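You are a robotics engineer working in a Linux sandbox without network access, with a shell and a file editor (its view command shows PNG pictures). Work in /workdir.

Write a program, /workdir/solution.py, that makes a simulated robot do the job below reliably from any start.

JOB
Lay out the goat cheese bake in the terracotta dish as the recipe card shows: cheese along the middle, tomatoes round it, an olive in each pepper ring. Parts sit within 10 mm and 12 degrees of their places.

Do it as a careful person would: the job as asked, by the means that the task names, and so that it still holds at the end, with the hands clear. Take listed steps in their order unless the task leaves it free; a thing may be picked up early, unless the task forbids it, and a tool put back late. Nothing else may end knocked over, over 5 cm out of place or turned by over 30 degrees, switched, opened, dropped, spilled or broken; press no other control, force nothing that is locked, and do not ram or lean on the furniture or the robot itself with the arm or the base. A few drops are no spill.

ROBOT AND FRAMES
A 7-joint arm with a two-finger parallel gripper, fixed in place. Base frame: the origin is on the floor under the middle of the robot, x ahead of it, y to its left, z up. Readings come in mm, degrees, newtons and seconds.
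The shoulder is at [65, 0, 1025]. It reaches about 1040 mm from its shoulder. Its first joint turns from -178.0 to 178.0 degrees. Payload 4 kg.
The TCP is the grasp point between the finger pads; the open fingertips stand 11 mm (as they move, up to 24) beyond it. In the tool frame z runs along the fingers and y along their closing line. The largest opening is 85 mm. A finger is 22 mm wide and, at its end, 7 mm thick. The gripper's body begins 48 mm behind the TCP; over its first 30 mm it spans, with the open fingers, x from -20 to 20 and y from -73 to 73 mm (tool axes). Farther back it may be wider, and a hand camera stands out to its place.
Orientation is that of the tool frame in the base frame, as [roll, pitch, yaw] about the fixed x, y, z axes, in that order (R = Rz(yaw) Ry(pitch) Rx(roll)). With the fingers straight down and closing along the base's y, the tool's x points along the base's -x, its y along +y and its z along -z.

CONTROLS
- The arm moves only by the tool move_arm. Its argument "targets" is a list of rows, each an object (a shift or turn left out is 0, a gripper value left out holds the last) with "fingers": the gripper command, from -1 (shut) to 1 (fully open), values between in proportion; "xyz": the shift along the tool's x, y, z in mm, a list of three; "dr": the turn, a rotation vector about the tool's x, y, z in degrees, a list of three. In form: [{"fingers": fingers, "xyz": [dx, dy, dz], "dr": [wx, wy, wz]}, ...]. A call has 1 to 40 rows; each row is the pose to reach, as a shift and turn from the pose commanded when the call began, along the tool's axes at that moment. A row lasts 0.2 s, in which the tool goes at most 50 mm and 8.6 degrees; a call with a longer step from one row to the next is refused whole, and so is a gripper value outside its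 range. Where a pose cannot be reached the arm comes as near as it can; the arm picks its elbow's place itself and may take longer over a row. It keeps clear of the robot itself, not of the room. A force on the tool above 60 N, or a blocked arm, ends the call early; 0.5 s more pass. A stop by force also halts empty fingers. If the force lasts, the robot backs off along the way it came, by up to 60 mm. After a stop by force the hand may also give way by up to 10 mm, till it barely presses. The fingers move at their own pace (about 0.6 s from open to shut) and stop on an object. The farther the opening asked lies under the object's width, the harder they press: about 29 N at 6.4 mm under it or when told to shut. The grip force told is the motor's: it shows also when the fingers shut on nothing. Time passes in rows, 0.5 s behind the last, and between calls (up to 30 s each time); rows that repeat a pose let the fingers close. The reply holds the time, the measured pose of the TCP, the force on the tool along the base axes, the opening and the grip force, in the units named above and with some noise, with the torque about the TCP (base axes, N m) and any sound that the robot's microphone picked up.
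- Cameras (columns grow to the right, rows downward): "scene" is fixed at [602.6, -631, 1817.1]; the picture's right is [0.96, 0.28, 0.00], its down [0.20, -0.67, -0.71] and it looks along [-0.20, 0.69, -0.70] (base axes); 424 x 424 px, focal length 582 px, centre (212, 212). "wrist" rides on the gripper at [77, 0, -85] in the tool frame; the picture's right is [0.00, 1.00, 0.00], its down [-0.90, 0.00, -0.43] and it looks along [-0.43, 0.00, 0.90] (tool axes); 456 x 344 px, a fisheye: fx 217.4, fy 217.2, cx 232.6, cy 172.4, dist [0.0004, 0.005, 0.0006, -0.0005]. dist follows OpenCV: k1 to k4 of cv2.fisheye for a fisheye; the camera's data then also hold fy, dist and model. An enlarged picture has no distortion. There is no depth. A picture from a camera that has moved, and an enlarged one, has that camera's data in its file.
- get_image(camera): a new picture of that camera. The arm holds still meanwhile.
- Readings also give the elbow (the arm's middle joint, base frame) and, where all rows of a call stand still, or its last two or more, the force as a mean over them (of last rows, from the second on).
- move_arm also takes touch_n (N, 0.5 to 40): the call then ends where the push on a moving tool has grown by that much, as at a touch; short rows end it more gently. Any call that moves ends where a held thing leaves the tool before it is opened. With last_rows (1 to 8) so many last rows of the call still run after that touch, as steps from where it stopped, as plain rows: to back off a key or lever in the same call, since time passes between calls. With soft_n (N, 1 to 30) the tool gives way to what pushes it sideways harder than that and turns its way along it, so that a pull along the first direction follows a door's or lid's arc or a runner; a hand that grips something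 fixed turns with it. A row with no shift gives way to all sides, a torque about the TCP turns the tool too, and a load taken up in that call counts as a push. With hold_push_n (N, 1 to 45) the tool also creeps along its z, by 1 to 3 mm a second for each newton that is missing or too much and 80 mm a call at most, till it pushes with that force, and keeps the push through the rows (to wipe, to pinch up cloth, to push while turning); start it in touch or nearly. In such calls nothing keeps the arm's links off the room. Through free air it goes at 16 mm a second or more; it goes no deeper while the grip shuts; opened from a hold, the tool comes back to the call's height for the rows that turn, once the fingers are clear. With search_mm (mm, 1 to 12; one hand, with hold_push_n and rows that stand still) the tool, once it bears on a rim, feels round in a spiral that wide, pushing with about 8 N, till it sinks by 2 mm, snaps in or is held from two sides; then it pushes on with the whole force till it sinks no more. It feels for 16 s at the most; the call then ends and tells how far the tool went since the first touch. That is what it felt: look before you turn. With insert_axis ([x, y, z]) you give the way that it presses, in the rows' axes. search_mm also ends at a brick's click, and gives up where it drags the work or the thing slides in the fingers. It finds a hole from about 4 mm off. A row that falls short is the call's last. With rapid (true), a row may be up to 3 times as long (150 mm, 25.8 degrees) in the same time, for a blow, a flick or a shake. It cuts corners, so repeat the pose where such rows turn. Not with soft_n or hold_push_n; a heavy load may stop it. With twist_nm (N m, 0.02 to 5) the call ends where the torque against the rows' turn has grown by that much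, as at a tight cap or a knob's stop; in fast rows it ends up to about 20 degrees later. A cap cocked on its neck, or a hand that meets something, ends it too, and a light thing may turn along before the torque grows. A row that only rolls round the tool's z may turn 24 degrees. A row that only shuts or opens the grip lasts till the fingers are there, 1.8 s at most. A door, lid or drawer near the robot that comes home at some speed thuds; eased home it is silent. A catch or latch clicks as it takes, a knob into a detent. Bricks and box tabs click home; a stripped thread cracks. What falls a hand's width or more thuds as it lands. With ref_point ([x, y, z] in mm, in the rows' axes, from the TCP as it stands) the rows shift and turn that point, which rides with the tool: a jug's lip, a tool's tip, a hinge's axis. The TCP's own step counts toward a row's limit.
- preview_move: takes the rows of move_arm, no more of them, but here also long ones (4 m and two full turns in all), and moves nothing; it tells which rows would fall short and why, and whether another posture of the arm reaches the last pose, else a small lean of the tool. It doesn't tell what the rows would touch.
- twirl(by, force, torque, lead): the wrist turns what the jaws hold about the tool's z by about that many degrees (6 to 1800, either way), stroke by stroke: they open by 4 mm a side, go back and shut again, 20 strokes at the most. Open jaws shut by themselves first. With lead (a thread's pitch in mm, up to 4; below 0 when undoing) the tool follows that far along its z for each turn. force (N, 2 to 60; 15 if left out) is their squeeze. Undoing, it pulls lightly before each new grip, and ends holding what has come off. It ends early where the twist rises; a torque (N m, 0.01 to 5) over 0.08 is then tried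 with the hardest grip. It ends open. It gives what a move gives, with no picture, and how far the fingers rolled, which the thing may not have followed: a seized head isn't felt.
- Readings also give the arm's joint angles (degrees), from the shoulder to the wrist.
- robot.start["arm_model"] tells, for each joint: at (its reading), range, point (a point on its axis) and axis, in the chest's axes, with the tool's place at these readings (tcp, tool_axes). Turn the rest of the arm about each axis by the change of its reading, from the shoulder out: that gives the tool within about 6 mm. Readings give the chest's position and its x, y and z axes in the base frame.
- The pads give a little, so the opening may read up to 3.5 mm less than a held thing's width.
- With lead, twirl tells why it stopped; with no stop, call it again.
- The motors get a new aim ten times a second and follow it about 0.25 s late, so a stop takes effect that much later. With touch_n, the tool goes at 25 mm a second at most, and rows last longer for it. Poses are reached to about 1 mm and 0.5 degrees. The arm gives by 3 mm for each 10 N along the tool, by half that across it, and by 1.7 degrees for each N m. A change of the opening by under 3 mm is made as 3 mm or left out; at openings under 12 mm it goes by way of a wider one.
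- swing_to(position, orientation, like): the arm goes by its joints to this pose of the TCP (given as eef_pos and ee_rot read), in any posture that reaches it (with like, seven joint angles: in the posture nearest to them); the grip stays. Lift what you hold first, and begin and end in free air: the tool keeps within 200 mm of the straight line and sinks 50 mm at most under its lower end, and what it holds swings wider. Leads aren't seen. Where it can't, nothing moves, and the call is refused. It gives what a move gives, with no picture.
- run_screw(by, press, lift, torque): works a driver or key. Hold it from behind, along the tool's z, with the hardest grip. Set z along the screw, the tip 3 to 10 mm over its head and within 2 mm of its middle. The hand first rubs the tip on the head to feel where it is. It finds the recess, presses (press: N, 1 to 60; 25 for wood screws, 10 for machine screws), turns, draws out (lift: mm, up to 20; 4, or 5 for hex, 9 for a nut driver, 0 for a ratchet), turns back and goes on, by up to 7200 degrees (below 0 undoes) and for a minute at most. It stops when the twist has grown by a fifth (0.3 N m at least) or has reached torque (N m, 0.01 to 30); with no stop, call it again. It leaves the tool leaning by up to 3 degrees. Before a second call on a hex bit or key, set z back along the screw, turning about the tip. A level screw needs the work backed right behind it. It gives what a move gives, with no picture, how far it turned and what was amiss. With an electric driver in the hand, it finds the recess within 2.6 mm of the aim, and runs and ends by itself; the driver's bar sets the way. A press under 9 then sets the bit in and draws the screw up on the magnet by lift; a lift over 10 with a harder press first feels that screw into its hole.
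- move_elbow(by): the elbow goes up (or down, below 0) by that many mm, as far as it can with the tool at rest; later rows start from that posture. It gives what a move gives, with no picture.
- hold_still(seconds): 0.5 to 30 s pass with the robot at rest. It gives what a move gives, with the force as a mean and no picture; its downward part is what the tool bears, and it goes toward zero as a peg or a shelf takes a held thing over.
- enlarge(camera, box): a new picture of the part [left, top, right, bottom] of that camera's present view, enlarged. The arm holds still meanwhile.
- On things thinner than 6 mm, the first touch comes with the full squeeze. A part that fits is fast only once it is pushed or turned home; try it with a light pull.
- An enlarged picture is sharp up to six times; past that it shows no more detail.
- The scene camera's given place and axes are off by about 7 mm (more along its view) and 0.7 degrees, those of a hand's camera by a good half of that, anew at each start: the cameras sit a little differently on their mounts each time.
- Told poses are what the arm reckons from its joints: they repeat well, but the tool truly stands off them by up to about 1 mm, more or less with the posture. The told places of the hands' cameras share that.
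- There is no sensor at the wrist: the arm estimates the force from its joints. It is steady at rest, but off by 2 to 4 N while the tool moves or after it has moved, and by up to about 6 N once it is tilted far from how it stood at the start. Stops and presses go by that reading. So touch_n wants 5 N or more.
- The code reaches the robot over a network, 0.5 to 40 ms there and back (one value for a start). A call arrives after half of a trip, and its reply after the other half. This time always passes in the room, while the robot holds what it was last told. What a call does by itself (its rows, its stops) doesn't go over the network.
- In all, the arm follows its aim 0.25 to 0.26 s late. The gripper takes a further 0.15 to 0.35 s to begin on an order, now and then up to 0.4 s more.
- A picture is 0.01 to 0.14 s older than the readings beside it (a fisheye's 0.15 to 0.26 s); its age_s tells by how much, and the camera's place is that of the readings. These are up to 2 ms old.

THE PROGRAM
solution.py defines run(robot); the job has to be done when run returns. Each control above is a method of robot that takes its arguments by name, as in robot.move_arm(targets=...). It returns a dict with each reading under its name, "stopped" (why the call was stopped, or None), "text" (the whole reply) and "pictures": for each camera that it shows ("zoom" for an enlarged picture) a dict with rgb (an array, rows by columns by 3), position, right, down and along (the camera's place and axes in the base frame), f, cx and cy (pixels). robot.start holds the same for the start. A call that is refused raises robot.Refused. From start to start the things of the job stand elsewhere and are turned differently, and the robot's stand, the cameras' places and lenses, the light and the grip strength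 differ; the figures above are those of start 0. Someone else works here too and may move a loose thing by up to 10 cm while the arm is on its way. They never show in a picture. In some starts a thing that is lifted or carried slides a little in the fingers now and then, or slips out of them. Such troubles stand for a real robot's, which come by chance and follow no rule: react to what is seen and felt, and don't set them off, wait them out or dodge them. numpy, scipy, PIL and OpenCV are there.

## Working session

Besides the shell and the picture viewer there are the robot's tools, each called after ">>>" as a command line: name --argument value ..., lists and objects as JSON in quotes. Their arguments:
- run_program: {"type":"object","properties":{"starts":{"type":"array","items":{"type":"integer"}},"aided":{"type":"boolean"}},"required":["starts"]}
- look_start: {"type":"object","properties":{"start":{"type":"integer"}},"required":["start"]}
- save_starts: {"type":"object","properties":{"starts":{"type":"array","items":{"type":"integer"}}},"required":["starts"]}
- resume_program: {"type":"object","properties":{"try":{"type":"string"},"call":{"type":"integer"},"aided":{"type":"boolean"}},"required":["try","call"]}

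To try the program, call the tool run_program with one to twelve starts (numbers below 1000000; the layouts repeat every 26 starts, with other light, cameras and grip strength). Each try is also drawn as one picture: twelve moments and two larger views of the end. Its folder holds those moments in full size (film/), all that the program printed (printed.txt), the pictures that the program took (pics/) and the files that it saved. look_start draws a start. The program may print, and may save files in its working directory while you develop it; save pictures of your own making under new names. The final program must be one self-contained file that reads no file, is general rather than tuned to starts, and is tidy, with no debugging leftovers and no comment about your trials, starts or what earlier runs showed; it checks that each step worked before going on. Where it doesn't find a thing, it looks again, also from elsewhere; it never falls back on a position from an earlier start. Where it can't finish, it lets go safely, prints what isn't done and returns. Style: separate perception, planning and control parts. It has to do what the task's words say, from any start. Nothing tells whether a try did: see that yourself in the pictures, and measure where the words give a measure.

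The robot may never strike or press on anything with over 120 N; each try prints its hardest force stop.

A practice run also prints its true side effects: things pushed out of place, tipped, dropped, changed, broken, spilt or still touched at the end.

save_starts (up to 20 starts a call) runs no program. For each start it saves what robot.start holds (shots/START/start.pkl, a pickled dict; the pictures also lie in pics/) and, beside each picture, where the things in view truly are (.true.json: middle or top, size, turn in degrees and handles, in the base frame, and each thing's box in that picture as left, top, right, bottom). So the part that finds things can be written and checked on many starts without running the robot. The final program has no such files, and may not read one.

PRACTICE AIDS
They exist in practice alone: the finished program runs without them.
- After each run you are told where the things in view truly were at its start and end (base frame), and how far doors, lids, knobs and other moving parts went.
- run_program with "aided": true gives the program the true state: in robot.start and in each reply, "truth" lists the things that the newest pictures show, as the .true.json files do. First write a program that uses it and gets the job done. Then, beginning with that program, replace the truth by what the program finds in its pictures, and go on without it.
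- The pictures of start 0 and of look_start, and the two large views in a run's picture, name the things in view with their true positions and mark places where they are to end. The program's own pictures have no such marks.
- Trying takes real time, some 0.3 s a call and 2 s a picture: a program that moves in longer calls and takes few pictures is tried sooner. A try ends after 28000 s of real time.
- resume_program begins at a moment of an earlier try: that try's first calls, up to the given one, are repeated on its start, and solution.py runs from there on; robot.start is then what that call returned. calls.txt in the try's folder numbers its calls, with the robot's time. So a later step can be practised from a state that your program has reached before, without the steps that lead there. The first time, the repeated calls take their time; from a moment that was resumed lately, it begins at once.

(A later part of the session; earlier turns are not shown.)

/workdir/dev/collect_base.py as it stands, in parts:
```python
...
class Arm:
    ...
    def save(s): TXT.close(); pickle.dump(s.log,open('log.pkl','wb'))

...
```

View /workdir/start0/pics/000_scene.png

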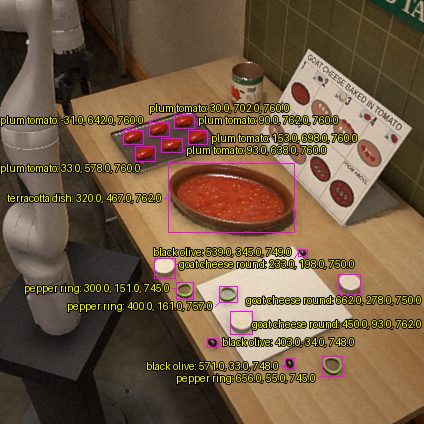

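```bash
cd /workdir && ls; ls runs | tail -40; cat dev/exp_base.py; cat dev/t_plan.py; cat dev/S.py; cat dev/pic.py; cat dev/tr.py; python3 -c "
import json;d=json.load(open('shots/0/pics/'+sorted(__import__('os').listdir('shots/0/pics'))[-1]));print(type(d))"; ls shots/0 shots/0/pics
```

```text
dev
pics
runs
shots
solution.py
src
start0
trace.txt
view
009_start22
009_start25
009_start4
009_start5
010_start0
011_start0
012_start0
013_start0
013_start1
013_start15
013_start18
013_start3
013_start7
014_start0
014_start15
014_start7
015_start15
016_start15
017_start15
018_start15
019_start0
019_start15
019_start18
020_start15
021_start15
022_start15
022_start7
023_start15
023_start26
023_start27
023_start28
023_start29
023_start30
023_start31
023_start32
023_start33
023_start34
024_start15
024_start26
024_start28
class X:
    def __init__(s,robot):
        s.r=robot;s.arm=Arm(robot);s.around=Surroundings(Frame.level(5000,5000,0,45));s.truth=robot.start.get('truth');np.set_printoptions(suppress=True,precision=1)
    def see(s):
        s.truth=s.r.get_image(camera='wrist')['truth']
    def thing(s,name,near):
        return min((t for t in s.truth if name in t['name']),key=lambda t:spacing(t['centre'],near))
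    def down(s,xy,z,yaw,period=180,bias=0):
        b=bearing(np.array([xy[0],xy[1],0])-SHOULDER)+bias
        return Frame(np.array([xy[0],xy[1],z],float),pointing(b+wrap(yaw-b,period),np.zeros(3)))
    def go(s,p): s.arm.travel(p,s.around)
    def st(s):
        r=s.arm.reading;return '%.1f>%.1f:%.1f%s'%(s.arm.aimed_opening,r['opening'],r['gripper_force'],'!' if r['stopped'] else '')
    def wait(s,t=1.0):
        s.arm.reading=s.r.hold_still(seconds=t)
    def set(s,o):
        s.arm.aimed_opening=o;s.arm.follow([s.arm.pose]);a=s.st();s.wait();return a+' ~'+s.st().split('>')[1]
from S import *
import json
for s in range(26):
    st=pickle.load(open('shots/%d/start.pkl'%s,'rb'));T=json.load(open('shots/%d/pics/000_scene.true.json'%s))
    T=T if isinstance(T,list) else [v for v in T.values() if isinstance(v,list) and v and isinstance(v[0],dict)][0]
    card=find_card(View.of(st['pictures']['scene']));t=T[0];w=card.yaw-90;dish=Frame.level(*t['centre'][:2],740,w+wrap(t['yaw']-w,180))
    tool=Frame(np.array(st['eef_pos']),Rotation.from_euler('xyz',st['ee_rot'],degrees=True).as_matrix());seat=tool.inverse()@View.of(st['pictures']['wrist']).eye
    P=[Part(KIND[t['name']],Frame.level(*t['centre'],t['yaw'])) for t in T if t['name'] in KIND]
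    placed=[];out=[];t0=time.time()
    for pl in recipe():
        goal=dish@pl.frame
        if pl.kind==OLIVE: goal=goal.shifted(6*UP)
        ar=Surroundings(card,dish,None,tuple(placed));r=[]
        for p in P:
            if p.kind!=pl.kind or (pl.kind!=TOMATO and pl.x!=0): continue
            try:
                plan_view(seat,p.centre+240*UP,p.centre,ar,baseline=100)
                q=plan_transfer(p,[(goal,0)],ar);r.append((q.grip.cost,q.grip.width,ar.room(q.put.outer(hand_points(q.grip.width+8)))))
            except Trouble as e: r.append((99,0,0))
        if r: out.append('%s%.0f/%.0f/%.0f'%(pl.kind[0],*max(r)[:2],min(x[2] for x in r)))
        placed.append(Part(pl.kind,dish@pl.frame))
    print(s,len(P),*out,'%.0fs'%(time.time()-t0))
import sys;sys.path.insert(0,'/workdir/dev')
import build,types,pickle,time
open('/workdir/dev/sol.py','w').write(build.source())
from sol import *
import sol
from data import logs
from show import tile
KIND={'goat cheese round':CHEESE,'plum tomato':TOMATO,'pepper ring':RING,'black olive':OLIVE}
def view(e):
    return View.of(e['cam'],Frame(np.array(e['p'],float),Rotation.from_euler('xyz',e['rot'],degrees=True).as_matrix()),e['op'])
def cardof(L):
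    c=L[0]['card'];return Frame.level(c[0],c[1],743,np.degrees(c[2]))
def mount(x): return Frame(np.array(x[:3]),turn(x[3:6]))
np.set_printoptions(linewidth=200,suppress=True)
import sys,pickle,numpy as np,cv2
sys.path.insert(0,'/workdir/dev')
from PIL import Image
d=sys.argv[1];L=pickle.load(open(f'/workdir/runs/{d}/log.pkl','rb'))
cols=int(sys.argv[2]);S=int(sys.argv[3]);idx=[]
for a in sys.argv[4:]:
    idx+= [int(a)] if a.isdigit() else [i for i,e in enumerate(L) if e['tag']==a]
rows=(len(idx)+cols-1)//cols
W=np.zeros((rows*S,cols*S,3),np.uint8)
for k,i in enumerate(idx):
    im=L[i]['cam']['rgb'];s=S/max(im.shape[:2]);im=cv2.resize(im,None,fx=s,fy=s,interpolation=cv2.INTER_AREA if s<1 else cv2.INTER_CUBIC)[:S,:S].copy()
    cv2.putText(im,f"{i} {L[i]['tag']}",(3,14),0,.45,(255,255,0),1)
    W[k//cols*S:k//cols*S+im.shape[0],k%cols*S:k%cols*S+im.shape[1]]=im
Image.fromarray(W).save('/workdir/view/a.png')
import sys,re
d,a,b=sys.argv[1],float(sys.argv[2]),float(sys.argv[3])
for l in open(f'/workdir/runs/{d}/trace.txt'):
    t=float(l.split()[0])
    if a<=t<=b and not re.search(r'find_parts|recheck_part| pic ' if len(sys.argv)<5 else sys.argv[4],l):
        l=re.sub(r'F \[[^,]*, [^,]*, ([^\]]*)\]',r'Fz\1',l);l=re.sub(r' j7 \S+','',l);l=re.sub(r' +',' ',l).replace('move_arm','mv').replace('hold_still 0','hs').replace(', ',' ')
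        print(l.rstrip()[:170])
<class 'dict'>
shots/0:
pics
start.pkl

shots/0/pics:
000_scene.json
000_scene.png
000_scene.true.json
000_wrist.json
000_wrist.png
000_wrist.true.json
```

```bash
cd /workdir && cat dev/exp9.py; cat runs/024_start15/printed.txt | head -60; cat runs/024_start26/printed.txt | head -30
```

```text
def run(robot):
    x=X(robot);arm=x.arm;arm.rise(1075)
    card=find_card(View.of(robot.start['pictures']['scene']));x.around=Surroundings(card)
    T=robot.start['truth'];log=open('trace.txt','w')
    def say(*a): print(*a,file=log,flush=True)
    def fingers(o,n=3):
        arm.aimed_opening=o;arm.reading=robot.move_arm(targets=[{'fingers':o/42.5-1}]*n);return x.st()
    def look(t,w,low=5,pre=14):
        arm.rise(850);arm.aimed_opening=w+pre
        for _ in range(2):
            x.go(x.down(t['centre'],max(850,t['foot_top_z'][0]+90),t['yaw']));x.see();t=x.thing(t['name'],t['centre'])
        return t
    def near(name): return sorted((t for t in T if name in t['name'] and (t['tilt']<5 or name=='olive')),key=lambda t:abs(spacing(t['centre'],SHOULDER)-470))
    # wall probe
    d=near('dish')[0]
    for (px,py,yaw),low in product(((-74,51,16.5),(74,-51,16.5),(0,61,0)),(9,13,17)):
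        d=look(d,41,pre=0);D=Frame.level(*d['centre'][:2],740,d['yaw'])
        F=D@Frame.level(px,py,0,yaw);n=F.axes[:,1]*np.sign(py)
        p=x.down(F.origin-n*8,SAUCE_Z+low+fingertip(41),F.yaw);x.go(p.shifted(UP*70));arm.slide(p,10)
        out=[]
        for k in range(-2,9,1):
            arm.slide(p.shifted(n*(8+k)),2);x.wait(.5);out.append('%.1f:%.0f'%((arm.pose.origin-F.origin)@n,-np.dot(arm.reading['contact_force'],n)))
        far=(arm.pose.origin-F.origin)@n
        arm.slide(p,4);arm.rise(850);x.see();e=x.thing('dish',d['centre'])
        say('wall',px,py,low,'pushed %.1f'%(np.subtract(e['centre'],d['centre'])@n),'far %.1f'%far,' '.join(out))
    ring=look(near('ring')[0],41);p=x.down(ring['centre'],ring['foot_top_z'][0]+2+fingertip(41),ring['yaw']);arm.slide(p,8);fingers(36.4);arm.rise(850)
    ch=near('cheese')[0];x.go(x.down(ch['centre'],850,0));x.see();ch=x.thing('cheese',ch['centre']);top=ch['foot_top_z'][0]+20
    arm.slide(x.down(ch['centre'],top+2.3+fingertip(41),0),6);fingers(50);arm.rise(850)
    olives=near('olive');o=olives.pop(0);home=None;rng=np.random.default_rng(int(d['centre'][0]))
    for k in range(18):
        low=(3.5,5.5,7)[k%3];gap=(4.5,9)[k//3%2]
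        o=look(o,17.6);home=home or o;floor=740 if o['centre'][2]<754 else 752
        p=x.down(o['centre'],floor+low+fingertip(17),o['yaw']+rng.normal()*3);arm.slide(p,8);x.wait(.5);z=arm.pose.origin[2]-p.origin[2];s=fingers(13.7);arm.rise(840)
        x.go(x.down(ch['centre'],850,0));x.see();ring=x.thing('ring',ch['centre']);h=x.thing('olive',arm.pose.outer([0,0,24]))
        s+=' z%.1f held %s y%.0f t%.0f (was %.0f)'%(z,arm.pose.inner(h['centre']),wrap(h['yaw']-arm.pose.yaw,180),h['tilt'],o['tilt'])
        q=x.down(ring['centre'],top+11.2+fingertip(17),0);arm.slide(q.shifted(UP*20),15);arm.slide(q,4);x.wait(.5);fingers(16.7+gap);arm.slide(q.shifted(UP*50),10);x.see();o=x.thing('olive',ring['centre'])
        s+=' | put %s y%.0f t%.0f'%(q.inner(o['centre'])[:2],wrap(o['yaw']-q.yaw,180),o['tilt'])
        for tips in (11,10.5,10.2):
            arm.aimed_opening=26;p=x.down(o['centre'],top+tips+fingertip(16),o['yaw']);arm.slide(p.shifted(UP*20),15);arm.slide(p,4);x.wait(.5);s+=' | out '+fingers(13.0)+' dz%.1f'%(arm.pose.origin[2]-p.origin[2])
            arm.slide(p.shifted(UP*50),8);x.see();o=x.thing('olive',arm.pose.outer([0,0,24]))
            if arm.holding: break
            fingers(26)
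        say(low,gap,s,'OK' if arm.holding else 'FAIL')
        if not arm.holding:
            ring=x.thing('ring',ch['centre']);arm.aimed_opening=55;p=x.down(ring['centre'],top+2+fingertip(41),0);arm.slide(p.shifted(UP*30));arm.slide(p,8);fingers(36.4);arm.rise(850)
            ch=near('cheese')[1+len(olives)%2];x.go(x.down(ch['centre'],850,0));x.see();ch=x.thing('cheese',ch['centre']);top=ch['foot_top_z'][0]+20
            arm.slide(x.down(ch['centre'],top+2.3+fingertip(41),0),6);fingers(50);arm.rise(850)
            continue
        arm.rise(840);x.go(x.down(home['centre'],840,home['yaw']));arm.slide(x.down(home['centre'],home['foot_top_z'][0]+11.5+fingertip(16),home['yaw']),6);fingers(26);o=home
Traceback (most recent call last):
  File "solution.py", line 1509, in run
    ch=near('cheese')[0];x.go(x.down(ch['centre'],850,0));x.see();ch=x.thing('cheese',ch['centre']);top=ch['foot_top_z'][0]+20
                         ~~~~^^^^^^^^^^^^^^^^^^^^^^^^^^^^
  File "solution.py", line 1474, in go
    def go(s,p): s.arm.travel(p,s.around)
                 ~~~~~~~~~~~~^^^^^^^^^^^^
  File "solution.py", line 1017, in travel
    raise Trouble(f"stopped on the way: {stop}")
<run_path>.Trouble: stopped on the way: stopped in row 5: the held thing left the tool; the commanded pose is now the measured one
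```

```bash
cd /workdir && grep -h wall runs/024_start*/trace.txt | cut -c1-170
```

```text
wall -74 51 9 pushed 0.0 far 7.0 -2.2:0 -0.8:1 0.1:2 0.7:1 1.8:3 3.1:3 3.6:3 5.5:3 6.5:3 6.7:2 7.0:3
wall -74 51 13 pushed 0.0 far 7.4 -1.7:0 -0.7:0 -0.4:0 0.9:-0 1.3:2 2.3:3 4.5:4 4.3:3 6.3:3 7.4:3 7.4:3
wall -74 51 17 pushed 0.0 far 8.3 -2.0:-0 -1.4:0 -0.0:1 0.8:0 2.5:2 2.7:3 3.7:3 5.5:3 6.1:3 6.5:4 8.3:4
wall 74 -51 9 pushed 0.0 far 6.8 -1.9:1 -0.9:1 0.1:3 0.5:4 1.9:4 2.5:5 4.7:5 4.4:5 5.2:5 6.4:6 6.8:8
wall 74 -51 13 pushed 0.0 far 8.0 -1.7:2 -0.9:2 0.1:1 1.0:1 1.3:2 2.7:3 3.4:3 5.0:4 5.8:3 7.2:4 8.0:5
wall 74 -51 17 pushed 0.0 far 8.6 -2.4:1 -1.1:0 -0.4:-0 1.0:-0 2.4:1 2.9:2 3.0:3 4.7:3 5.8:4 6.7:4 8.6:5
wall 0 61 9 pushed 0.0 far 7.7 -1.8:2 -1.0:0 0.6:0 0.5:-0 1.8:0 3.5:0 3.5:1 5.1:0 5.3:3 6.9:4 7.7:3
wall 0 61 13 pushed 0.0 far 7.8 -2.5:1 -0.4:1 -0.3:1 1.4:2 1.7:2 2.9:1 4.2:-1 5.2:-2 6.2:-0 6.3:2 7.8:3
wall 0 61 17 pushed 0.0 far 7.3 -2.2:-1 -0.5:-0 -0.4:-1 0.8:-1 2.2:0 3.0:1 4.5:-0 4.4:-2 6.8:-1 6.6:-1 7.3:-0
wall -74 51 9 pushed 0.0 far 7.0 -1.7:2 -1.7:2 0.6:2 0.6:2 0.9:4 4.0:4 3.7:5 5.1:4 6.2:5 6.9:5 7.0:5
wall -74 51 13 pushed 0.0 far 7.8 -2.0:1 -1.0:2 -0.1:3 1.0:3 1.7:3 2.1:4 4.2:4 5.3:4 5.7:4 6.4:5 7.8:6
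wall -74 51 17 pushed 1.0 far 8.3 -1.1:2 -1.1:2 -0.2:1 0.8:2 1.5:1 3.1:3 3.0:3 5.6:5 5.8:4 6.9:5 8.3:5
wall 74 -51 9 pushed 1.0 far 7.5 -1.8:-1 -0.8:-1 -0.8:-1 1.5:-0 1.8:2 2.2:2 4.2:2 5.4:2 5.3:2 7.5:3 7.5:2
wall 74 -51 13 pushed 0.0 far 7.8 -1.9:-1 -0.7:-0 -0.2:-1 0.3:-2 2.1:0 2.6:2 3.8:1 5.5:2 5.9:2 5.7:2 7.8:4
wall 74 -51 17 pushed 0.0 far 8.4 -2.4:-1 -1.1:-1 -0.5:-1 1.4:-0 2.4:-0 2.8:2 2.9:2 5.0:3 5.7:4 6.9:3 8.4:3
wall 0 61 9 pushed 0.0 far 7.1 -1.9:1 -1.0:1 0.2:2 0.9:2 2.0:2 3.1:1 4.1:1 4.8:1 5.4:2 7.1:4 7.1:4
wall 0 61 13 pushed 0.0 far 8.2 -1.8:2 -0.8:2 -0.1:1 0.9:2 1.9:2 3.1:2 4.0:1 4.9:1 6.1:1 6.8:3 8.2:4
wall 0 61 17 pushed 0.0 far 7.4 -1.6:2 -1.2:0 -0.0:1 1.0:0 2.2:0 3.3:1 3.3:1 5.1:2 6.2:2 7.0:2 7.4:3
wall -74 51 9 pushed 0.0 far 7.3 -1.8:-1 -0.9:0 -0.2:-1 0.6:1 1.5:2 3.0:3 3.8:3 5.2:1 6.1:3 6.3:4 7.3:6
wall -74 51 13 pushed 0.0 far 7.6 -3.0:0 -0.7:-0 -0.5:0 0.9:1 2.2:3 2.6:2 3.9:4 4.6:2 6.6:2 7.2:3 7.6:3
wall -74 51 17 pushed 0.0 far 8.1 -2.2:1 -0.9:-1 -0.1:0 0.5:1 2.7:-1 2.7:-1 3.6:1 5.3:3 6.0:3 6.3:3 8.1:3
wall 74 -51 9 pushed 0.9 far 7.3 -2.4:0 -1.1:-0 0.3:2 1.0:3 1.9:4 3.9:3 3.5:3 4.4:5 6.2:3 6.3:5 7.3:6
wall 74 -51 13 pushed 0.0 far 7.3 -2.1:1 -0.6:1 -0.0:1 0.2:3 2.4:3 2.6:2 4.0:2 5.3:3 6.2:4 6.5:5 7.3:6
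wall 74 -51 17 pushed 0.0 far 7.4 -1.7:0 -0.9:0 -0.3:1 1.0:1 1.7:3 3.4:3 4.4:4 4.7:3 5.8:3 7.0:3 7.4:4
wall 0 61 9 pushed 0.0 far 7.7 -2.4:0 -1.1:-1 -0.1:-1 1.2:1 1.8:-1 3.1:1 4.0:-0 5.4:-0 5.6:1 6.0:3 7.7:2
wall 0 61 13 pushed 0.0 far 8.2 -2.3:1 -0.7:0 -0.0:0 1.0:-0 2.1:1 3.1:1 3.2:1 5.3:-1 6.1:1 6.6:3 8.2:3
wall 0 61 17 pushed 0.0 far 8.1 -2.1:0 -1.1:-0 -0.5:0 1.6:-2 1.6:-1 3.4:-1 3.4:-1 5.5:0 6.2:-0 6.5:0 8.1:0
```

```bash
cd /workdir && cat dev/holds.py; python3 dev/holds.py 013_start0 013_start1 013_start15 013_start18 013_start3 013_start7 2>&1 | cut -c1-200 | head -120
```

```text
import sys,re,numpy as np
for d in sys.argv[1:]:
    print('==',d);cur=None
    for l in open(f'/workdir/runs/{d}/trace.txt'):
        if 'FILL' in l: kind=l.split()[3]
        if 'plan_transfer w' in l: w=l.split()[3];cur=[];t=l.split()[0];nud='N' if 'NUDGE' in l else '';pl=re.search(r'pick tilt (\d+)',l)[1]
        m=re.search(r'#(\d+) (\w+) (\d+).*op ([\d.]+)/([\d.]+) g ([\d.]+)',l)
        if m and cur is not None:
            h=re.search(r'HELD \[(.*)\] yaw (\S+) tilt (\S+)',l)
            if h or 'left' in l: cur.append((m[1],m[4],m[5],m[6],h and np.array(h[1].split(),float).round().astype(int).tolist(),h and h[2],h and h[3],'left' in l))
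        if ('RESULT' in l or 'TROUBLE' in l) and cur:
            big=max(float(c[3]) for c in cur);H=[c for c in cur if c[4]]
            slid=len(H)>1 and (np.abs(np.subtract(H[0][4],H[-1][4])).max()>1.5 or abs(float(H[0][5])-float(H[-1][5]))>4)
            if big>8 or slid or any(c[7] for c in cur):
                s=[];last=None
                for c in cur:
                    k=(c[2],round(float(c[3])/2),str(c[4]),c[7])
                    if k!=last: s.append(f"#{c[0]} {c[1]}/{c[2]}:{c[3]}"+(f" {str(c[4]).replace(', ',',')}y{c[5]}t{c[6]}" if c[4] else '')+('!' if c[7] else ''))
                    last=k
                print(t,kind,w+nud,'p'+pl,' '.join(s[:1]+s[1:][-4:]))
            cur=None
== 013_start0
91.5 cheese 48.0 p8 #64 47.5/45.7:4.8 [-2,0,18]y2t0 #68 47.5/45.7:4.2 [-2,1,18]y2t0 #71 47.5/45.7:4.3 [-2,0,18]y-44t0
564.5 olive 17.6N p0 #420 12.8/12.1:2.8 [-3,1,28]y-5t144! #421 12.8/12.1:2.2 [-3,1,28]y-4t143 #424 10.8/11.4:0.1!
623.7 olive 20.5 p0 #465 19.2/17.8:3.4 [-6,-1,24]y-49t25 #467 17.2/17.8:0.0!
690.9 olive 17.6N p0 #521 18.8/14.9:0.0! #525 14.8/13.4:3.0 [-3,0,27]y21t1 #527 14.8/13.4:4.1 [-4,0,27]y21t1 #529 14.8/13.4:3.5 [-3,0,27]y21t1
== 013_start1
309.8 tomato 63.0 p32 #227 60.9/59.1:2.8 [0,0,17]y-91t0 #228 60.9/59.1:3.2 [0,0,17]y-91t0 #229 60.9/59.1:3.7 [0,0,16]y-91t0 #230 60.9/59.1:3.8 [0,0,17]y-91t0 #231 58.8/59.1:0.1!
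1100.6 olive 17.6N p0 #781 12.9/13.7:1.9 [-2,0,28]y-149t0 #782 12.9/13.7:1.1 [-2,0,29]y-149t0 #785 13.5/12.6:1.8 [-2,1,27]y-156t3 #786 13.5/12.6:1.3 [-2,2,27]y-156t3 #789 13.2/11.5:2.6 [-3,1,28]y-157t
1144.7 olive 18.0N p0 #817 14.1/13.8:1.2 [0,0,27]y-177t2 #822 11.7/12.8:2.0 [-1,1,28]y-177t1 #825 12.9/12.0:3.2 [-1,1,27]y-177t5 #827 11.7/12.0:1.1 [0,0,28]y-175t10!
1222.1 olive 18.0N p0 #883 13.5/13.8:2.6 [0,1,27]y180t5 #884 13.5/13.8:3.4 [0,1,27]y180t5 #885 12.3/13.8:1.0 [0,1,28]y-178t11!
1334.4 olive 17.6 p0 #973 15.9/14.9:3.7 [3,1,27]y135t4 #975 14.1/14.9:0.1!
== 013_start15
54.2 cheese 48.0 p0 #36 47.7/45.7:8.6 [1,0,17]y-1t0 #40 48.1/47.1:2.0 [1,0,17]y-1t0 #43 48.1/47.1:2.0 [0,0,16]y-1t0 #44 48.1/47.1:2.3 [1,0,17]y-1t0
95.0 cheese 48.0 p0 #68 46.7/45.7:34.6 [0,0,16]y-64t0 #69 47.1/45.7:3.9 [0,0,16]y-64t0 #70 47.1/45.7:4.4 [-1,-1,16]y-64t0 #71 47.1/45.7:4.3 [0,0,16]y-64t0 #72 47.1/45.7:3.9 [-1,0,16]y-64t1
130.8 cheese 48.0 p0 #96 47.7/45.7:7.9 [0,0,17]y-168t0 #103 47.7/45.7:7.9 [0,0,16]y-168t0
325.5 tomato 63.0 p0 #238 59.3/59.1:0.1! #242 57.6/57.8:3.3 [1,0,11]y-89t0 #245 57.6/57.8:2.5 [1,0,11]y-89t1 #246 57.6/57.8:3.1 [1,0,11]y-90t0 #249 57.6/57.8:2.8 [0,0,11]y-90t0
369.0 tomato 38.5 p8 #270 34.8/34.6:0.1! #282 31.5/30.8:2.6 [0,-1,21]y0t1 #284 31.5/30.8:3.0 [0,-1,21]y0t1 #285 31.5/30.8:2.7 [0,-1,20]y0t1 #286 30.4/30.8:0.1!
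600.1 pepper 41.0 p0 #419 39.1/37.6:8.9 [0,1,19]y91t0 #425 40.1/39.1:4.3 [-1,0,19]y92t0 #426 40.1/39.1:4.2 [0,0,19]y92t1 #427 40.1/39.1:3.8 [-1,0,19]y92t1 #430 40.1/39.1:3.8 [0,0,19]y92t1
754.9 olive 17.6 p0 #548 14.1/11.9:5.6 [-2,0,26]y-16t3 #550 14.1/11.9:6.1 [-2,-1,25]y-16t3 #551 14.1/11.9:6.6 [-2,0,26]y-16t4 #552 11.6/11.9:0.1!
798.8 olive 17.6 p0 #580 11.6/12.1:3.6 [0,1,29]y-2t136 #582 10.1/12.1:0.0!
834.7 olive 17.6 p0 #607 13.1/13.4:1.0 [-1,0,28]y-5t143 #610 12.7/12.2:1.4 [-1,0,28]y-5t141 #614 12.0/11.3:4.9 [-1,0,27]y-4t133 #616 14.1/11.3:0.1!
875.2 olive 17.6 p0 #644 12.7/12.3:1.6 [1,0,28]y18t143 #648 10.1/11.4:5.2 [1,0,29]y13t143 #649 10.1/11.4:4.7 [1,0,29]y13t143 #650 11.2/11.4:0.1!
914.2 olive 17.6 p0 #674 14.1/13.4:1.7 [-1,0,27]y-10t145 #678 12.0/12.7:3.8 [-1,1,28]y-5t136 #680 11.6/12.7:0.0!
985.2 olive 17.6 p0 #735 14.1/13.4:2.3 [2,0,28]y26t146 #736 14.1/13.4:1.5 [1,0,28]y26t145 #739 12.3/12.4:4.5 [2,-1,29]y25t142! #740 12.3/12.4:4.2 [2,-1,29]y25t142
1052.2 olive 17.6 p0 #793 14.1/13.5:1.1 [2,-1,28]y25t142 #797 12.3/12.5:5.8 [3,0,28]y16t125! #798 12.0/12.5:3.1 [3,0,28]y15t124 #799 10.8/12.5:0.0!
1197.0 olive 19.1N p0 #914 15.6/15.0:1.1 [-1,1,27]y138t1 #918 14.8/13.9:2.4 [-1,1,27]y140t2 #919 14.8/13.9:3.2 [-1,1,27]y140t2 #921 13.1/13.9:0.0!
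1294.6 olive 21.8 p8 #991 17.7/17.6:1.3 [-3,2,26]y111t76 #995 16.0/16.3:0.0! #999 15.6/15.0:1.4 [-4,0,27]y116t53
== 013_start18
238.1 tomato 38.5 p0 #176 36.8/34.6:4.4 [0,0,18]y-0t0 #177 36.8/34.6:5.1 [0,0,18]y-0t0 #178 34.3/34.6:0.9! #180 34.6/35.3:1.0 [0,-2,25]y-1t13
266.0 tomato 38.5 p0 #199 36.4/34.6:3.4 [0,0,19]y-0t0 #201 35.7/34.6:2.0 [1,-1,21]y-0t4! #202 35.7/34.6:2.4 [1,-1,20]y-0t4 #203 35.7/34.6:2.5 [0,-1,21]y-0t4 #204 35.7/34.6:2.8 [1,-1,20]y-0t4
301.8 tomato 38.5 p0 #226 36.8/34.6:4.0 [0,-1,20]y3t0 #228 34.3/34.6:0.4!
371.5 tomato 63.0 p0 #279 59.5/59.1:0.1! #280 60.5/59.1:3.5 [1,0,16]y-91t0 #282 60.5/59.1:3.8 [1,0,15]y-91t0 #288 60.5/59.1:3.6 [0,0,15]y-92t1 #289 60.5/59.1:3.5 [1,0,15]y-92t0
895.4 tomato 38.5 p0 #620 36.4/34.6:3.8 [0,0,19]y-1t0 #623 35.7/34.6:1.8 [0,0,21]y-1t5 #624 35.7/34.6:2.3 [0,-2,20]y-1t5 #625 35.7/34.6:2.1 [0,-1,20]y-1t5 #626 35.7/34.6:2.0 [0,0,20]y-1t5
932.3 tomato 38.5 p0 #647 36.4/34.6:3.5 [0,-1,19]y-0t0 #649 35.7/34.6:3.3 [0,-1,20]y-1t2! #650 35.7/34.6:3.1 [0,-1,20]y-1t2 #651 35.7/34.6:2.7 [0,-1,20]y-1t2
968.6 tomato 38.5 p0 #674 36.4/34.6:3.7 [1,-1,19]y-1t0 #676 35.7/34.6:2.5 [1,-1,20]y-1t4! #677 35.7/34.6:2.5 [0,-1,21]y-1t4 #678 35.7/34.6:2.8 [1,-1,20]y-1t4
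1005.0 tomato 38.5 p0 #701 36.4/34.6:3.6 [0,-1,19]y-2t0 #703 34.3/34.6:0.6!
1033.0 tomato 38.5 p0 #724 36.4/34.6:3.9 [0,0,19]y0t0 #726 35.7/34.6:2.2 [1,-1,21]y-1t5! #727 35.7/34.6:2.3 [1,-1,21]y-1t5 #728 35.7/34.6:2.3 [0,-1,21]y-1t5 #730 35.7/34.6:2.7 [0,-1,20]y-0t4
1069.5 tomato 38.5 p0 #751 36.4/34.6:3.2 [0,0,20]y-1t0 #754 35.7/34.6:2.8 [-1,-1,20]y-1t3 #755 35.7/34.6:2.6 [-1,-2,20]y-1t3 #756 35.7/34.6:2.4 [-1,-1,20]y-1t3 #757 36.0/34.6:2.9 [0,0,20]y-1t2
1260.7 olive 17.6 p0 #893 15.0/14.9:0.0! #899 15.0/13.6:3.4 [1,0,24]y-1t0 #900 15.0/13.6:3.5 [1,0,25]y-2t1 #901 15.0/13.6:2.6 [0,0,24]y-2t0 #904 15.0/13.6:3.3 [0,0,24]y-2t1
1303.7 olive 18.0 p8 #926 16.1/15.3:1.1 [1,0,26]y-15t2 #932 16.1/14.3:3.8 [0,0,24]y-11t3 #933 16.1/14.3:3.5 [0,0,25]y-11t3 #934 16.1/14.3:3.5 [0,1,25]y-10t4 #937 16.1/14.3:3.3 [0,0,25]y-10t3
1352.0 olive 18.0 p0 #964 16.4/15.3:1.3 [-5,0,23]y11t0! #969 15.7/14.2:3.1 [-6,0,25]y8t2 #971 15.7/14.2:2.4 [-5,0,24]y9t1 #972 15.7/14.2:3.0 [-5,0,24]y8t2 #973 15.7/14.2:2.7 [-5,0,24]y8t2
== 013_start3
92.7 cheese 48.0 p0 #64 47.2/45.7:2.8 [0,0,16]y79t0 #66 47.2/45.7:2.7 [0,0,16]y79t0 #67 47.2/45.7:3.5 [1,0,17]y79t0 #68 47.2/45.7:2.5 [0,0,17]y79t0 #71 47.2/45.7:3.5 [0,0,16]y-135t0
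246.1 tomato 38.5 p0 #177 36.4/34.6:4.0 [-1,-1,19]y-0t1 #179 36.4/34.6:4.0 [0,0,19]y-0t1 #180 36.4/34.6:3.6 [-1,0,19]y-0t0 #181 34.6/34.6:0.1!
392.5 tomato 38.5 p16 #287 35.6/34.6:2.4 [0,-2,22]y3t0 #289 34.6/34.6:0.1!
423.9 tomato 38.5 p16 #310 35.3/34.6:1.9 [-1,0,23]y2t0 #315 34.9/33.8:2.6 [1,-1,22]y5t0 #319 33.5/33.1:1.9 [0,-2,22]y5t0 #322 33.5/32.3:2.0 [0,-2,22]y5t0 #324 32.4/32.3:0.0!
673.2 olive 17.6 p0 #505 14.4/12.2:4.4 [-2,0,26]y-15t2 #508 13.7/12.2:2.3 [-2,0,27]y-15t7 #509 13.7/12.2:3.3 [-2,0,28]y-15t7 #510 13.7/12.2:3.1 [-1,0,27]y-15t7 #514 13.7/12.2:2.5 [-2,0,28]y-15t7
733.5 olive 17.6 p0 #541 14.8/14.9:0.0! #552 14.4/12.7:3.7 [-2,0,24]y-2t0 #553 14.4/12.7:3.8 [0,0,24]y-2t0 #554 14.4/12.7:4.1 [-1,0,24]y-2t0 #557 14.4/12.7:4.5 [0,0,25]y-2t0
792.6 olive 17.6 p0 #583 20.9/14.9:2.7 [0,0,25]y0t0! #591 14.8/13.2:4.4 [0,0,25]y0t0 #593 14.8/13.2:4.2 [0,0,24]y0t0 #594 14.8/13.2:5.1 [0,0,24]y0t0 #595 14.8/13.2:4.3 [0,0,24]y0t0
== 013_start7
127.5 cheese 48.0 p0 #93 47.6/45.7:16.7 [0,0,16]y73t0 #103 47.6/45.5:4.5 [1,0,16]y73t0 #104 47.6/45.5:5.3 [0,0,17]y73t0 #105 47.6/45.5:4.3 [1,0,17]y73t0 #108 47.6/45.5:4.1 [0,0,17]y73t0
396.6 tomato 38.5 p0 #292 34.7/34.6:0.4! #302 33.1/31.8:2.9 [0,0,20]y-1t2 #303 33.1/31.8:3.5 [-1,0,20]y-1t2 #304 32.9/31.8:2.5 [-1,0,19]y-1t2 #307 32.9/31.8:2.3 [0,0,20]y-1t2
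551.7 olive 17.6 p0 #413 16.8/14.9:2.1 [0,1,25]y-1t0! #423 13.6/12.2:5.3 [0,0,24]y-1t0 #424 13.6/12.2:5.3 [-1,0,24]y-1t0 #425 13.6/12.2:5.3 [-1,1,24]y-2t0 #428 13.6/12.2:5.0 [0,0,24]y-1t0
641.1 olive 17.6N p0 #491 12.9/12.1:1.3 [0,0,27]y22t0 #495 11.5/10.9:3.2 [0,0,28]y18t3 #497 10.3/10.9:0.1!
685.2 olive 17.6N p0 #532 9.9/10.6:5.6 [-1,0,28]y7t11 #535 11.3/10.6:1.4 [-1,1,30]y0t25!
732.4 olive 17.6 p0 #562 16.1/14.9:5.3 [2,0,27]y-47t52 #563 16.1/14.9:4.9 [2,0,27]y-47t52 #564 14.0/14.9:0.1!
757.6 olive 17.6 p0 #584 16.1/14.9:5.8 [2,0,28]y-48t52 #586 14.0/14.9:0.1!
908.8 olive 18.0N p0 #720 13.1/12.3:1.6 [1,-1,26]y17t2 #724 12.9/11.4:10.6 [0,0,26]y15t1! #725 11.5/11.4:38.9 [0,0,27]y12t1
951.9 olive 17.6 p0 #756 12.4/12.0:1.0 [-5,0,26]y9t1 #760 9.9/10.8:5.6 [-4,0,27]y6t15 #762 8.1/10.8:0.1!
994.0 olive 17.6 p0 #782 15.6/14.9:5.1 [2,0,27]y-37t53 #784 14.0/14.9:0.0!
1019.8 olive 17.6 p0 #804 13.6/14.9:32.1 [1,0,27]y-23t50 #818 15.6/14.6:2.9 [0,0,26]y-20t54 #819 15.6/14.6:3.3 [1,1,26]y-19t54 #820 15.6/14.6:2.9 [0,1,25]y-20t54 #823 15.6/14.6:3.5 [1,0,25]y-20t54
1179.7 olive 17.6 p0 #936 15.2/14.9:1.8 [2,0,26]y-28t54 #948 14.0/12.1:5.6 [1,0,27]y-20t49 #951 14.0/12.1:5.7 [1,1,27]y-20t49 #952 14.0/12.1:5.6 [1,0,27]y-20t49 #955 14.0/12.1:5.1 [2,0,28]y-20t49
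```

```bash
cd /workdir && ls runs/013_start15 runs/023_start29 | head -40; cat dev/exp8.py; cut -c1-260 runs/023_start29/trace.txt | head -20; cut -c1-260 runs/023_start15/trace.txt | head -20
```

```text
runs/013_start15:
calls.txt
film
film.png
fits.pkl
log.pkl
pics
printed.txt
solution.py
trace.txt

runs/023_start29:
calls.txt
film
film.png
pics
printed.txt
solution.py
trace.txt
def run(robot):
    x=X(robot);arm=x.arm;arm.rise(1075)
    card=find_card(View.of(robot.start['pictures']['scene']));x.around=Surroundings(card)
    T=robot.start['truth'];log=open('trace.txt','w')
    def rows(ops,move=0):
        t0=arm.reading['clock']
        arm.aimed_opening=ops[-1]
        arm.reading=r=robot.move_arm(targets=[{'fingers':o/42.5-1,'xyz':[0,0,move]} for i,o in enumerate(ops)])
        return '%.1fs %.1f:%.1f%s'%(r['clock']-t0,r['opening'],r['gripper_force'],'!'*bool(r['stopped']))
    rows([0]*5);print('shut',rows([0]*3),file=log)
    jobs=[]
    for name,w,low,aims,N in (('olive',17.6,5,(13.6,)*3,5),('ring',41,2,(36.3,),5),('cheese',48,5,(45,),5),('tomato',38.5,9,(33.2,32.6)*3,7)):
        jobs+=[(t,w,low,aim,N) for t,aim in zip([t for t in T if name in t['name'] and (t['tilt']<9 or name=='olive')],aims)]
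    for t,w,low,aim,N in jobs:
        def at(t): return x.down(t['centre'],t['foot_top_z'][0]+low+fingertip(w),t['yaw'])
        if reach_margin(at(t))<0: continue
        arm.aimed_opening=w+14
        try:
            x.go(at(t).shifted(UP*100))
            for _ in range(2):
                x.see();t=x.thing(t['name'],t['centre']);p=at(t);x.go(p.shifted(UP*60))
        except Trouble: continue
        arm.slide(p,8,touch_n=8);out=[]
        for n in range(N):
            rows([w+(14,7)[n%2]]*3)
            s=[rows([aim]) for _ in range(3)]
            if abs(float(s[0].split()[1][:4])-float(s[2].split()[1][:4]))<.5 and s[1][0]=='0' and '!' not in ''.join(s): out.append(s[0][:4]+s[2][4:])
            else: out.append('['+' '.join(s).replace('0.7s ','')+']')
            if not arm.holding or n and abs(arm.opening-first)>1.5: break
            if n==0: first=arm.opening
        print(t['name'][-6:],aim,' '.join(out).replace('s ',' '),file=log,flush=True)
        rows([w+14]*3);arm.slide(p.shifted(UP*100),20)
shut 1.1s 0.0:33.8
 olive 13.6 1.1 16.7:11.5 1.1 16.7:11.3 1.6 16.7:11.2 1.0 16.7:11.4 1.1 16.7:11.0
 olive 13.6 1.1 16.7:11.2 1.1 16.7:11.8 1.1 16.7:11.2 1.1 16.7:11.1 1.1 16.7:11.0
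 olive 13.6 1.1 16.7:11.1 1.2 16.7:11.2 1.1 16.7:11.1 1.1 16.7:11.1 1.1 16.7:11.3
r ring 36.3 1.1 39.2:11.0 1.1 39.2:8.9 0.9 39.2:11.3 1.1 39.2:8.9 1.1 39.2:10.6
 round 45 1.1 47.5:6.3 1.1 47.5:7.9 1.1 47.5:7.6 1.1 47.5:7.8 1.1 47.5:8.5
tomato 33.2 1.1 36.5:11.0 1.2 36.5:11.0 1.1 36.7:9.6 1.3 36.5:11.0 1.3 36.5:8.9 1.1 36.5:10.9 1.1 36.5:8.8
tomato 32.6 1.1 32.7:0.1
tomato 33.2 1.1 36.5:11.3 1.3 36.5:8.9 1.3 36.5:8.0 0.9 36.5:8.4 1.3 36.5:10.7 1.1 36.5:9.3 1.7 36.5:11.3
tomato 32.6 [1.3 36.5:11.8 36.5:12.0 35.9:11.4] 1.6 36.5:11.5 1.1 36.5:12.3 1.1 36.5:12.4 1.3 35.9:12.2 1.1 36.5:10.7 1.1 36.5:12.8
tomato 32.6 1.4 36.5:11.6 1.1 36.5:12.9 1.1 35.9:11.6 1.7 36.5:11.4 1.8 36.5:11.3 1.1 35.9:11.0 1.7 36.5:11.4
shut 1.1s 0.0:30.7
 olive 13.6 1.3 16.7:14.8 1.3 16.7:15.6 1.3 16.7:16.3 1.1 16.7:15.6 1.3 16.7:14.8
 olive 13.6 1.1 13.7:0.1
r ring 36.3 2.2 38.8:12.1 1.1 38.8:13.3 1.7 38.8:12.9 1.1 38.8:13.5 1.8 38.8:12.5
 round 45 1.1 47.7:9.2 1.0 47.7:10.4 1.1 47.7:10.0 1.1 47.7:10.6 1.1 47.7:10.3
tomato 33.2 1.7 35.9:11.3 1.1 35.9:10.4 1.1 35.9:10.0 1.8 35.9:9.3 1.1 35.9:10.4 1.7 35.9:10.5 1.8 35.9:10.4
tomato 32.6 1.8 35.9:12.1 1.8 35.9:11.9 1.8 35.9:12.3 1.7 35.5:12.0 2.1 35.5:14.5 1.1 35.5:11.2 1.8 35.5:11.8
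tomato 33.2 2.4 35.9:8.7 1.7 35.9:10.2 1.1 35.9:9.8 1.6 35.9:10.0 1.5 35.9:9.9 1.6 35.9:10.1 1.7 35.9:10.5
tomato 32.6 1.8 34.8:9.8 2.0 34.8:8.9 2.0 34.8:7.4 1.3 34.8:9.6 1.8 35.1:8.7 1.7 35.1:8.8 1.3 35.1:6.9
tomato 32.6 1.8 35.9:13.5 1.8 35.5:11.9 1.1 35.5:14.0 1.8 35.5:10.9 [1.1 35.5:13.8 1.2 35.5:11.7 35.5:12.1] 1.1 35.5:12.8 1.9 35.1:9.9
```

```bash
cd /workdir && grep -hv wall runs/024_start2[68]/trace.txt | sed -e 's/  */ /g' -e 's/13.7>//' -e 's/13.0>//g' -e 's/held //' | cut -c1-200
```

```text
3.5 4.5 16.3:7.0 z0.3 [-0.2 -0.7 19.3] y-2 t125 (was 125) | put [-0. -2.] y7 t125 | out 14.8:0.3! dz-0.2 | out 14.4:6.4! dz-0.2 | out 14.4:3.1 dz0.1 FAIL
5.5 4.5 19.2:25.5 z12.7 [ 2.5 -0.6 17.2] y48 t143 (was 126) | put [3. 1.] y46 t145 | out 13.7:1.9 dz0.6 | out 14.8:4.0 dz0.2 OK
7 4.5 16.1:6.4 z0.4 [-0. -0.8 23.4] y-3 t141 (was 143) | put [ 0. -2.] y-5 t145 | out 14.4:3.1 dz-0.2 OK
3.5 9 16.1:7.4 z0.6 [-0.4 -0.5 20.2] y-1 t141 (was 145) | put [-2. -6.] y7 t168 | out 15.1:4.6! dz-0.1 OK
5.5 9 16.8:10.0 z-0.3 [ 0.3 0.1 22.8] y-3 t168 (was 168) | put [3. 4.] y7 t145 | out 13.7:1.4 dz0.6 | out 13.9:2.2 dz0.7 | out 14.8:3.9 dz0.5 OK
7 9 16.1:9.1 z0.4 [-0.7 -0.5 23.6] y-1 t145 (was 143) | put [-2. 0.] y-1 t145 | out 13.7:1.5 dz0.6 | out 13.9:2.9 dz0.7 | out 15.1:5.5 dz0.4 OK
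3.5 4.5 16.3:6.9 z0.2 [-0.8 -0.6 18.9] y0 t143 (was 143) | put [ 1. -0.] y-2 t143 | out 14.4:5.7 dz-0.2 OK
5.5 4.5 16.3:7.6 z-0.5 [-0.2 -0.2 21.9] y0 t143 (was 143) | put [-1. 0.] y-6 t145 | out 14.8:3.8! dz-0.0 | out 14.8:2.8 dz0.2 OK
7 4.5 16.1:8.8 z-0.1 [ 0.7 0.3 24.8] y2 t150 (was 150) | put [ 1. -0.] y2 t150 | out 14.8:3.3! dz-0.3 OK
3.5 9 15.6:4.0 z0.7 [-0.2 0.4 19.9] y-2 t56 (was 53) | put [-1. -2.] y-6 t53 | out 14.4:2.6 dz-0.2 OK
5.5 9 15.6:4.2 z0.0 [ 0.5 0.8 19.9] y-4 t55 (was 53) | put [ 1. -2.] y-17 t52 | out 13.9:2.0 dz0.4 OK
7 9 15.6:5.1 z-0.1 [ 1.2 0.5 22.2] y-2 t50 (was 52) | put [-1. 1.] y-6 t53 | out 21.6:1.8! dz0.1 OK
3.5 4.5 15.6:3.7 z-0.1 [ 0.9 -0. 18.9] y-3 t55 (was 53) | put [1. 1.] y9 t53 | out 13.7:1.5 dz0.6 OK
5.5 4.5 15.1:3.9 z0.3 [ 0.7 0.6 22.3] y-4 t54 (was 53) | put [2. 1.] y0 t52 | out 13.9:1.7 dz0.6 | out 13.9:2.0 dz0.7 OK
7 4.5 15.1:4.0 z0.0 [ 0.4 -0.1 22.2] y-3 t52 (was 52) | put [ 0. -7.] y-12 t1 | out 13.2:0.4 dz0.8 | out 12.8:0.1! dz3.2 | out 13.7:1.6 dz1.1 FAIL
3.5 9 16.1:7.2 z13.2 [ 1.5 -1.4 26.4] y-1 t31 (was 1) | put [1. 5.] y-1 t1 | out 12.0:2.0 dz1.3 | out 13.2:0.7 dz1.4 | out 13.7:1.6 dz1.0 FAIL
5.5 9 16.1:6.9 z11.2 [ 42. 51.1 102.1] y66 t101 (was 1) | put [40. 51.] y66 t101 | out 13.2:0.1 dz-0.2 | out 13.2:0.1 dz-0.1 | out 13.2:0.0 dz0.4 FAIL
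7 9 15.6:6.0 z-0.5 [-0.1 -0.9 22.7] y2 t100 (was 101) | put [ 1. -7.] y-4 t139 | out 13.7:0.7 dz0.7 | out 14.4:2.7 dz0.6 | out 14.4:2.7 dz0.8 FAIL
3.5 4.5 16.1:3.5 z0.2 [-0.5 0.1 18.5] y-1 t110 (was 104) | put [0. 1.] y-3 t104 | out 14.8:4.7 dz-0.4 OK
5.5 4.5 16.1:5.0 z0.0 [-0.3 -0.6 20.2] y1 t110 (was 104) | put [0. 1.] y-1 t104 | out 14.4:3.3 dz0.1 OK
7 4.5 16.1:4.1 z0.1 [ 1. -0.6 21.8] y-2 t110 (was 104) | put [-4. 3.] y-5 t91 | out 13.7:1.4 dz0.6 | out 13.7:2.4 dz0.1 OK
3.5 9 16.3:4.3 z0.7 [ 0.7 0.3 19.6] y1 t105 (was 105) | put [ 1. -0.] y-2 t105 | out 13.9:2.0 dz-0.3 OK
5.5 9 16.3:6.8 z-0.5 [ 0.3 -0.7 20.8] y6 t110 (was 105) | put [0. 4.] y-1 t82 | out 13.7:1.0 dz0.4 | out 14.4:2.9 dz0.3 | out 14.4:3.3 dz0.3 FAIL
7 9 16.3:7.2 z11.6 [-2.7 0. 15.5] y-1 t101 (was 105) | put [ 3. -0.] y-6 t104 | out 13.9:1.4! dz0.8 OK
3.5 4.5 16.1:5.0 z0.3 [ 0.3 0.2 19.3] y0 t108 (was 104) | put [0. 2.] y-1 t104 | out 13.9:1.1 dz0.7 OK
5.5 4.5 16.1:4.8 z-0.3 [-0.2 -0.5 21.5] y0 t102 (was 104) | put [0. 0.] y-3 t104 | out 13.9:3.0 dz0.9 OK
7 4.5 15.6:4.8 z-0.1 [-0. -0.6 22.6] y3 t104 (was 104) | put [0. 0.] y1 t104 | out 14.4:2.3 dz-0.1 OK
3.5 9 16.3:4.7 z0.5 [ 0.5 0. 19. ] y4 t101 (was 104) | put [ 1. -4.] y-3 t104 | out 14.4:1.1! dz0.1 | out 13.9:2.0 dz0.9 OK
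5.5 9 15.6:4.4 z0.3 [ 0.4 0.2 21.1] y-2 t107 (was 104) | put [1. 1.] y0 t104 | out 13.9:1.2 dz0.4 OK
7 9 15.6:4.5 z-0.1 [-0. 0.1 22.5] y-3 t111 (was 104) | put [1. 1.] y-1 t104 | out 14.4:1.9 dz-0.2 OK
3.5 4.5 15.6:4.4 z0.2 [-0.4 -0.2 19.7] y-2 t107 (was 104) | put [1. 1.] y-2 t104 | out 13.9:1.0 dz0.2 OK
5.5 4.5 15.6:4.9 z-0.3 [ 0.7 -0. 21.7] y-0 t104 (was 104) | put [0. 0.] y-3 t104 | out 13.9:1.9! dz0.1 OK
7 4.5 15.6:4.5 z-0.1 [ 0.3 -0.3 22.3] y1 t107 (was 104) | put [0. 1.] y0 t104 | out 14.4:2.8 dz-0.5 OK
3.5 9 16.1:4.0 z0.6 [-0.3 -0.2 19.1] y-1 t107 (was 104) | put [0. 2.] y-1 t104 | out 22.3:0.0! dz0.3 OK
5.5 9 15.6:4.1 z0.8 [ 1.7 0.3 22.3] y-2 t106 (was 104) | put [1. 0.] y-2 t104 | out 14.4:2.5 dz-0.2 OK
7 9 15.6:3.7 z-0.3 [ 0.5 -0.3 22. ] y-5 t114 (was 104) | put [1. 1.] y-1 t104 | out 13.9:1.8 dz0.3 OK
```

```bash
cd /workdir && python3 - <<'E'
import json,pickle,numpy as np,cv2,collections
from PIL import Image
W=np.zeros((4*330,7*280,3),np.uint8)
names=collections.Counter();tilts=[]
for s in range(26):
    st=pickle.load(open('shots/%d/start.pkl'%s,'rb'));im=st['pictures']['scene']['rgb']
    im=cv2.resize(im,(280,280),interpolation=cv2.INTER_AREA);cv2.putText(im,str(s),(3,14),0,.5,(255,255,0),1)
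    W[s//7*280:s//7*280+280,s%7*280:s%7*280+280]=im
    T=json.load(open('shots/%d/pics/000_scene.true.json'%s))
    T=T if isinstance(T,list) else [v for v in T.values() if isinstance(v,list) and v and isinstance(v[0],dict)][0]
    for t in T:
        names[t['name']]+=1
        if 'olive' in t['name']: tilts.append(round(t['tilt']))
print(names,sorted(tilts))
Image.fromarray(W[:1120]).save('view/a.png')
E
```

```text
Counter({'plum tomato': 156, 'goat cheese round': 78, 'pepper ring': 78, 'black olive': 78, 'terracotta dish': 26}) [0, 0, 0, 0, 0, 0, 0, 0, 0, 0, 0, 0, 0, 0, 0, 0, 0, 0, 0, 0, 0, 0, 0, 0, 0, 0, 0, 0, 0, 0, 0, 0, 0, 0, 0, 0, 0, 0, 0, 0, 0, 0, 0, 0, 0, 0, 0, 0, 0, 0, 0, 0, 0, 0, 0, 0, 0, 0, 0, 0, 0, 0, 0, 0, 0, 0, 0, 0, 0, 0, 0, 0, 19, 53, 75, 104, 125, 125]
```

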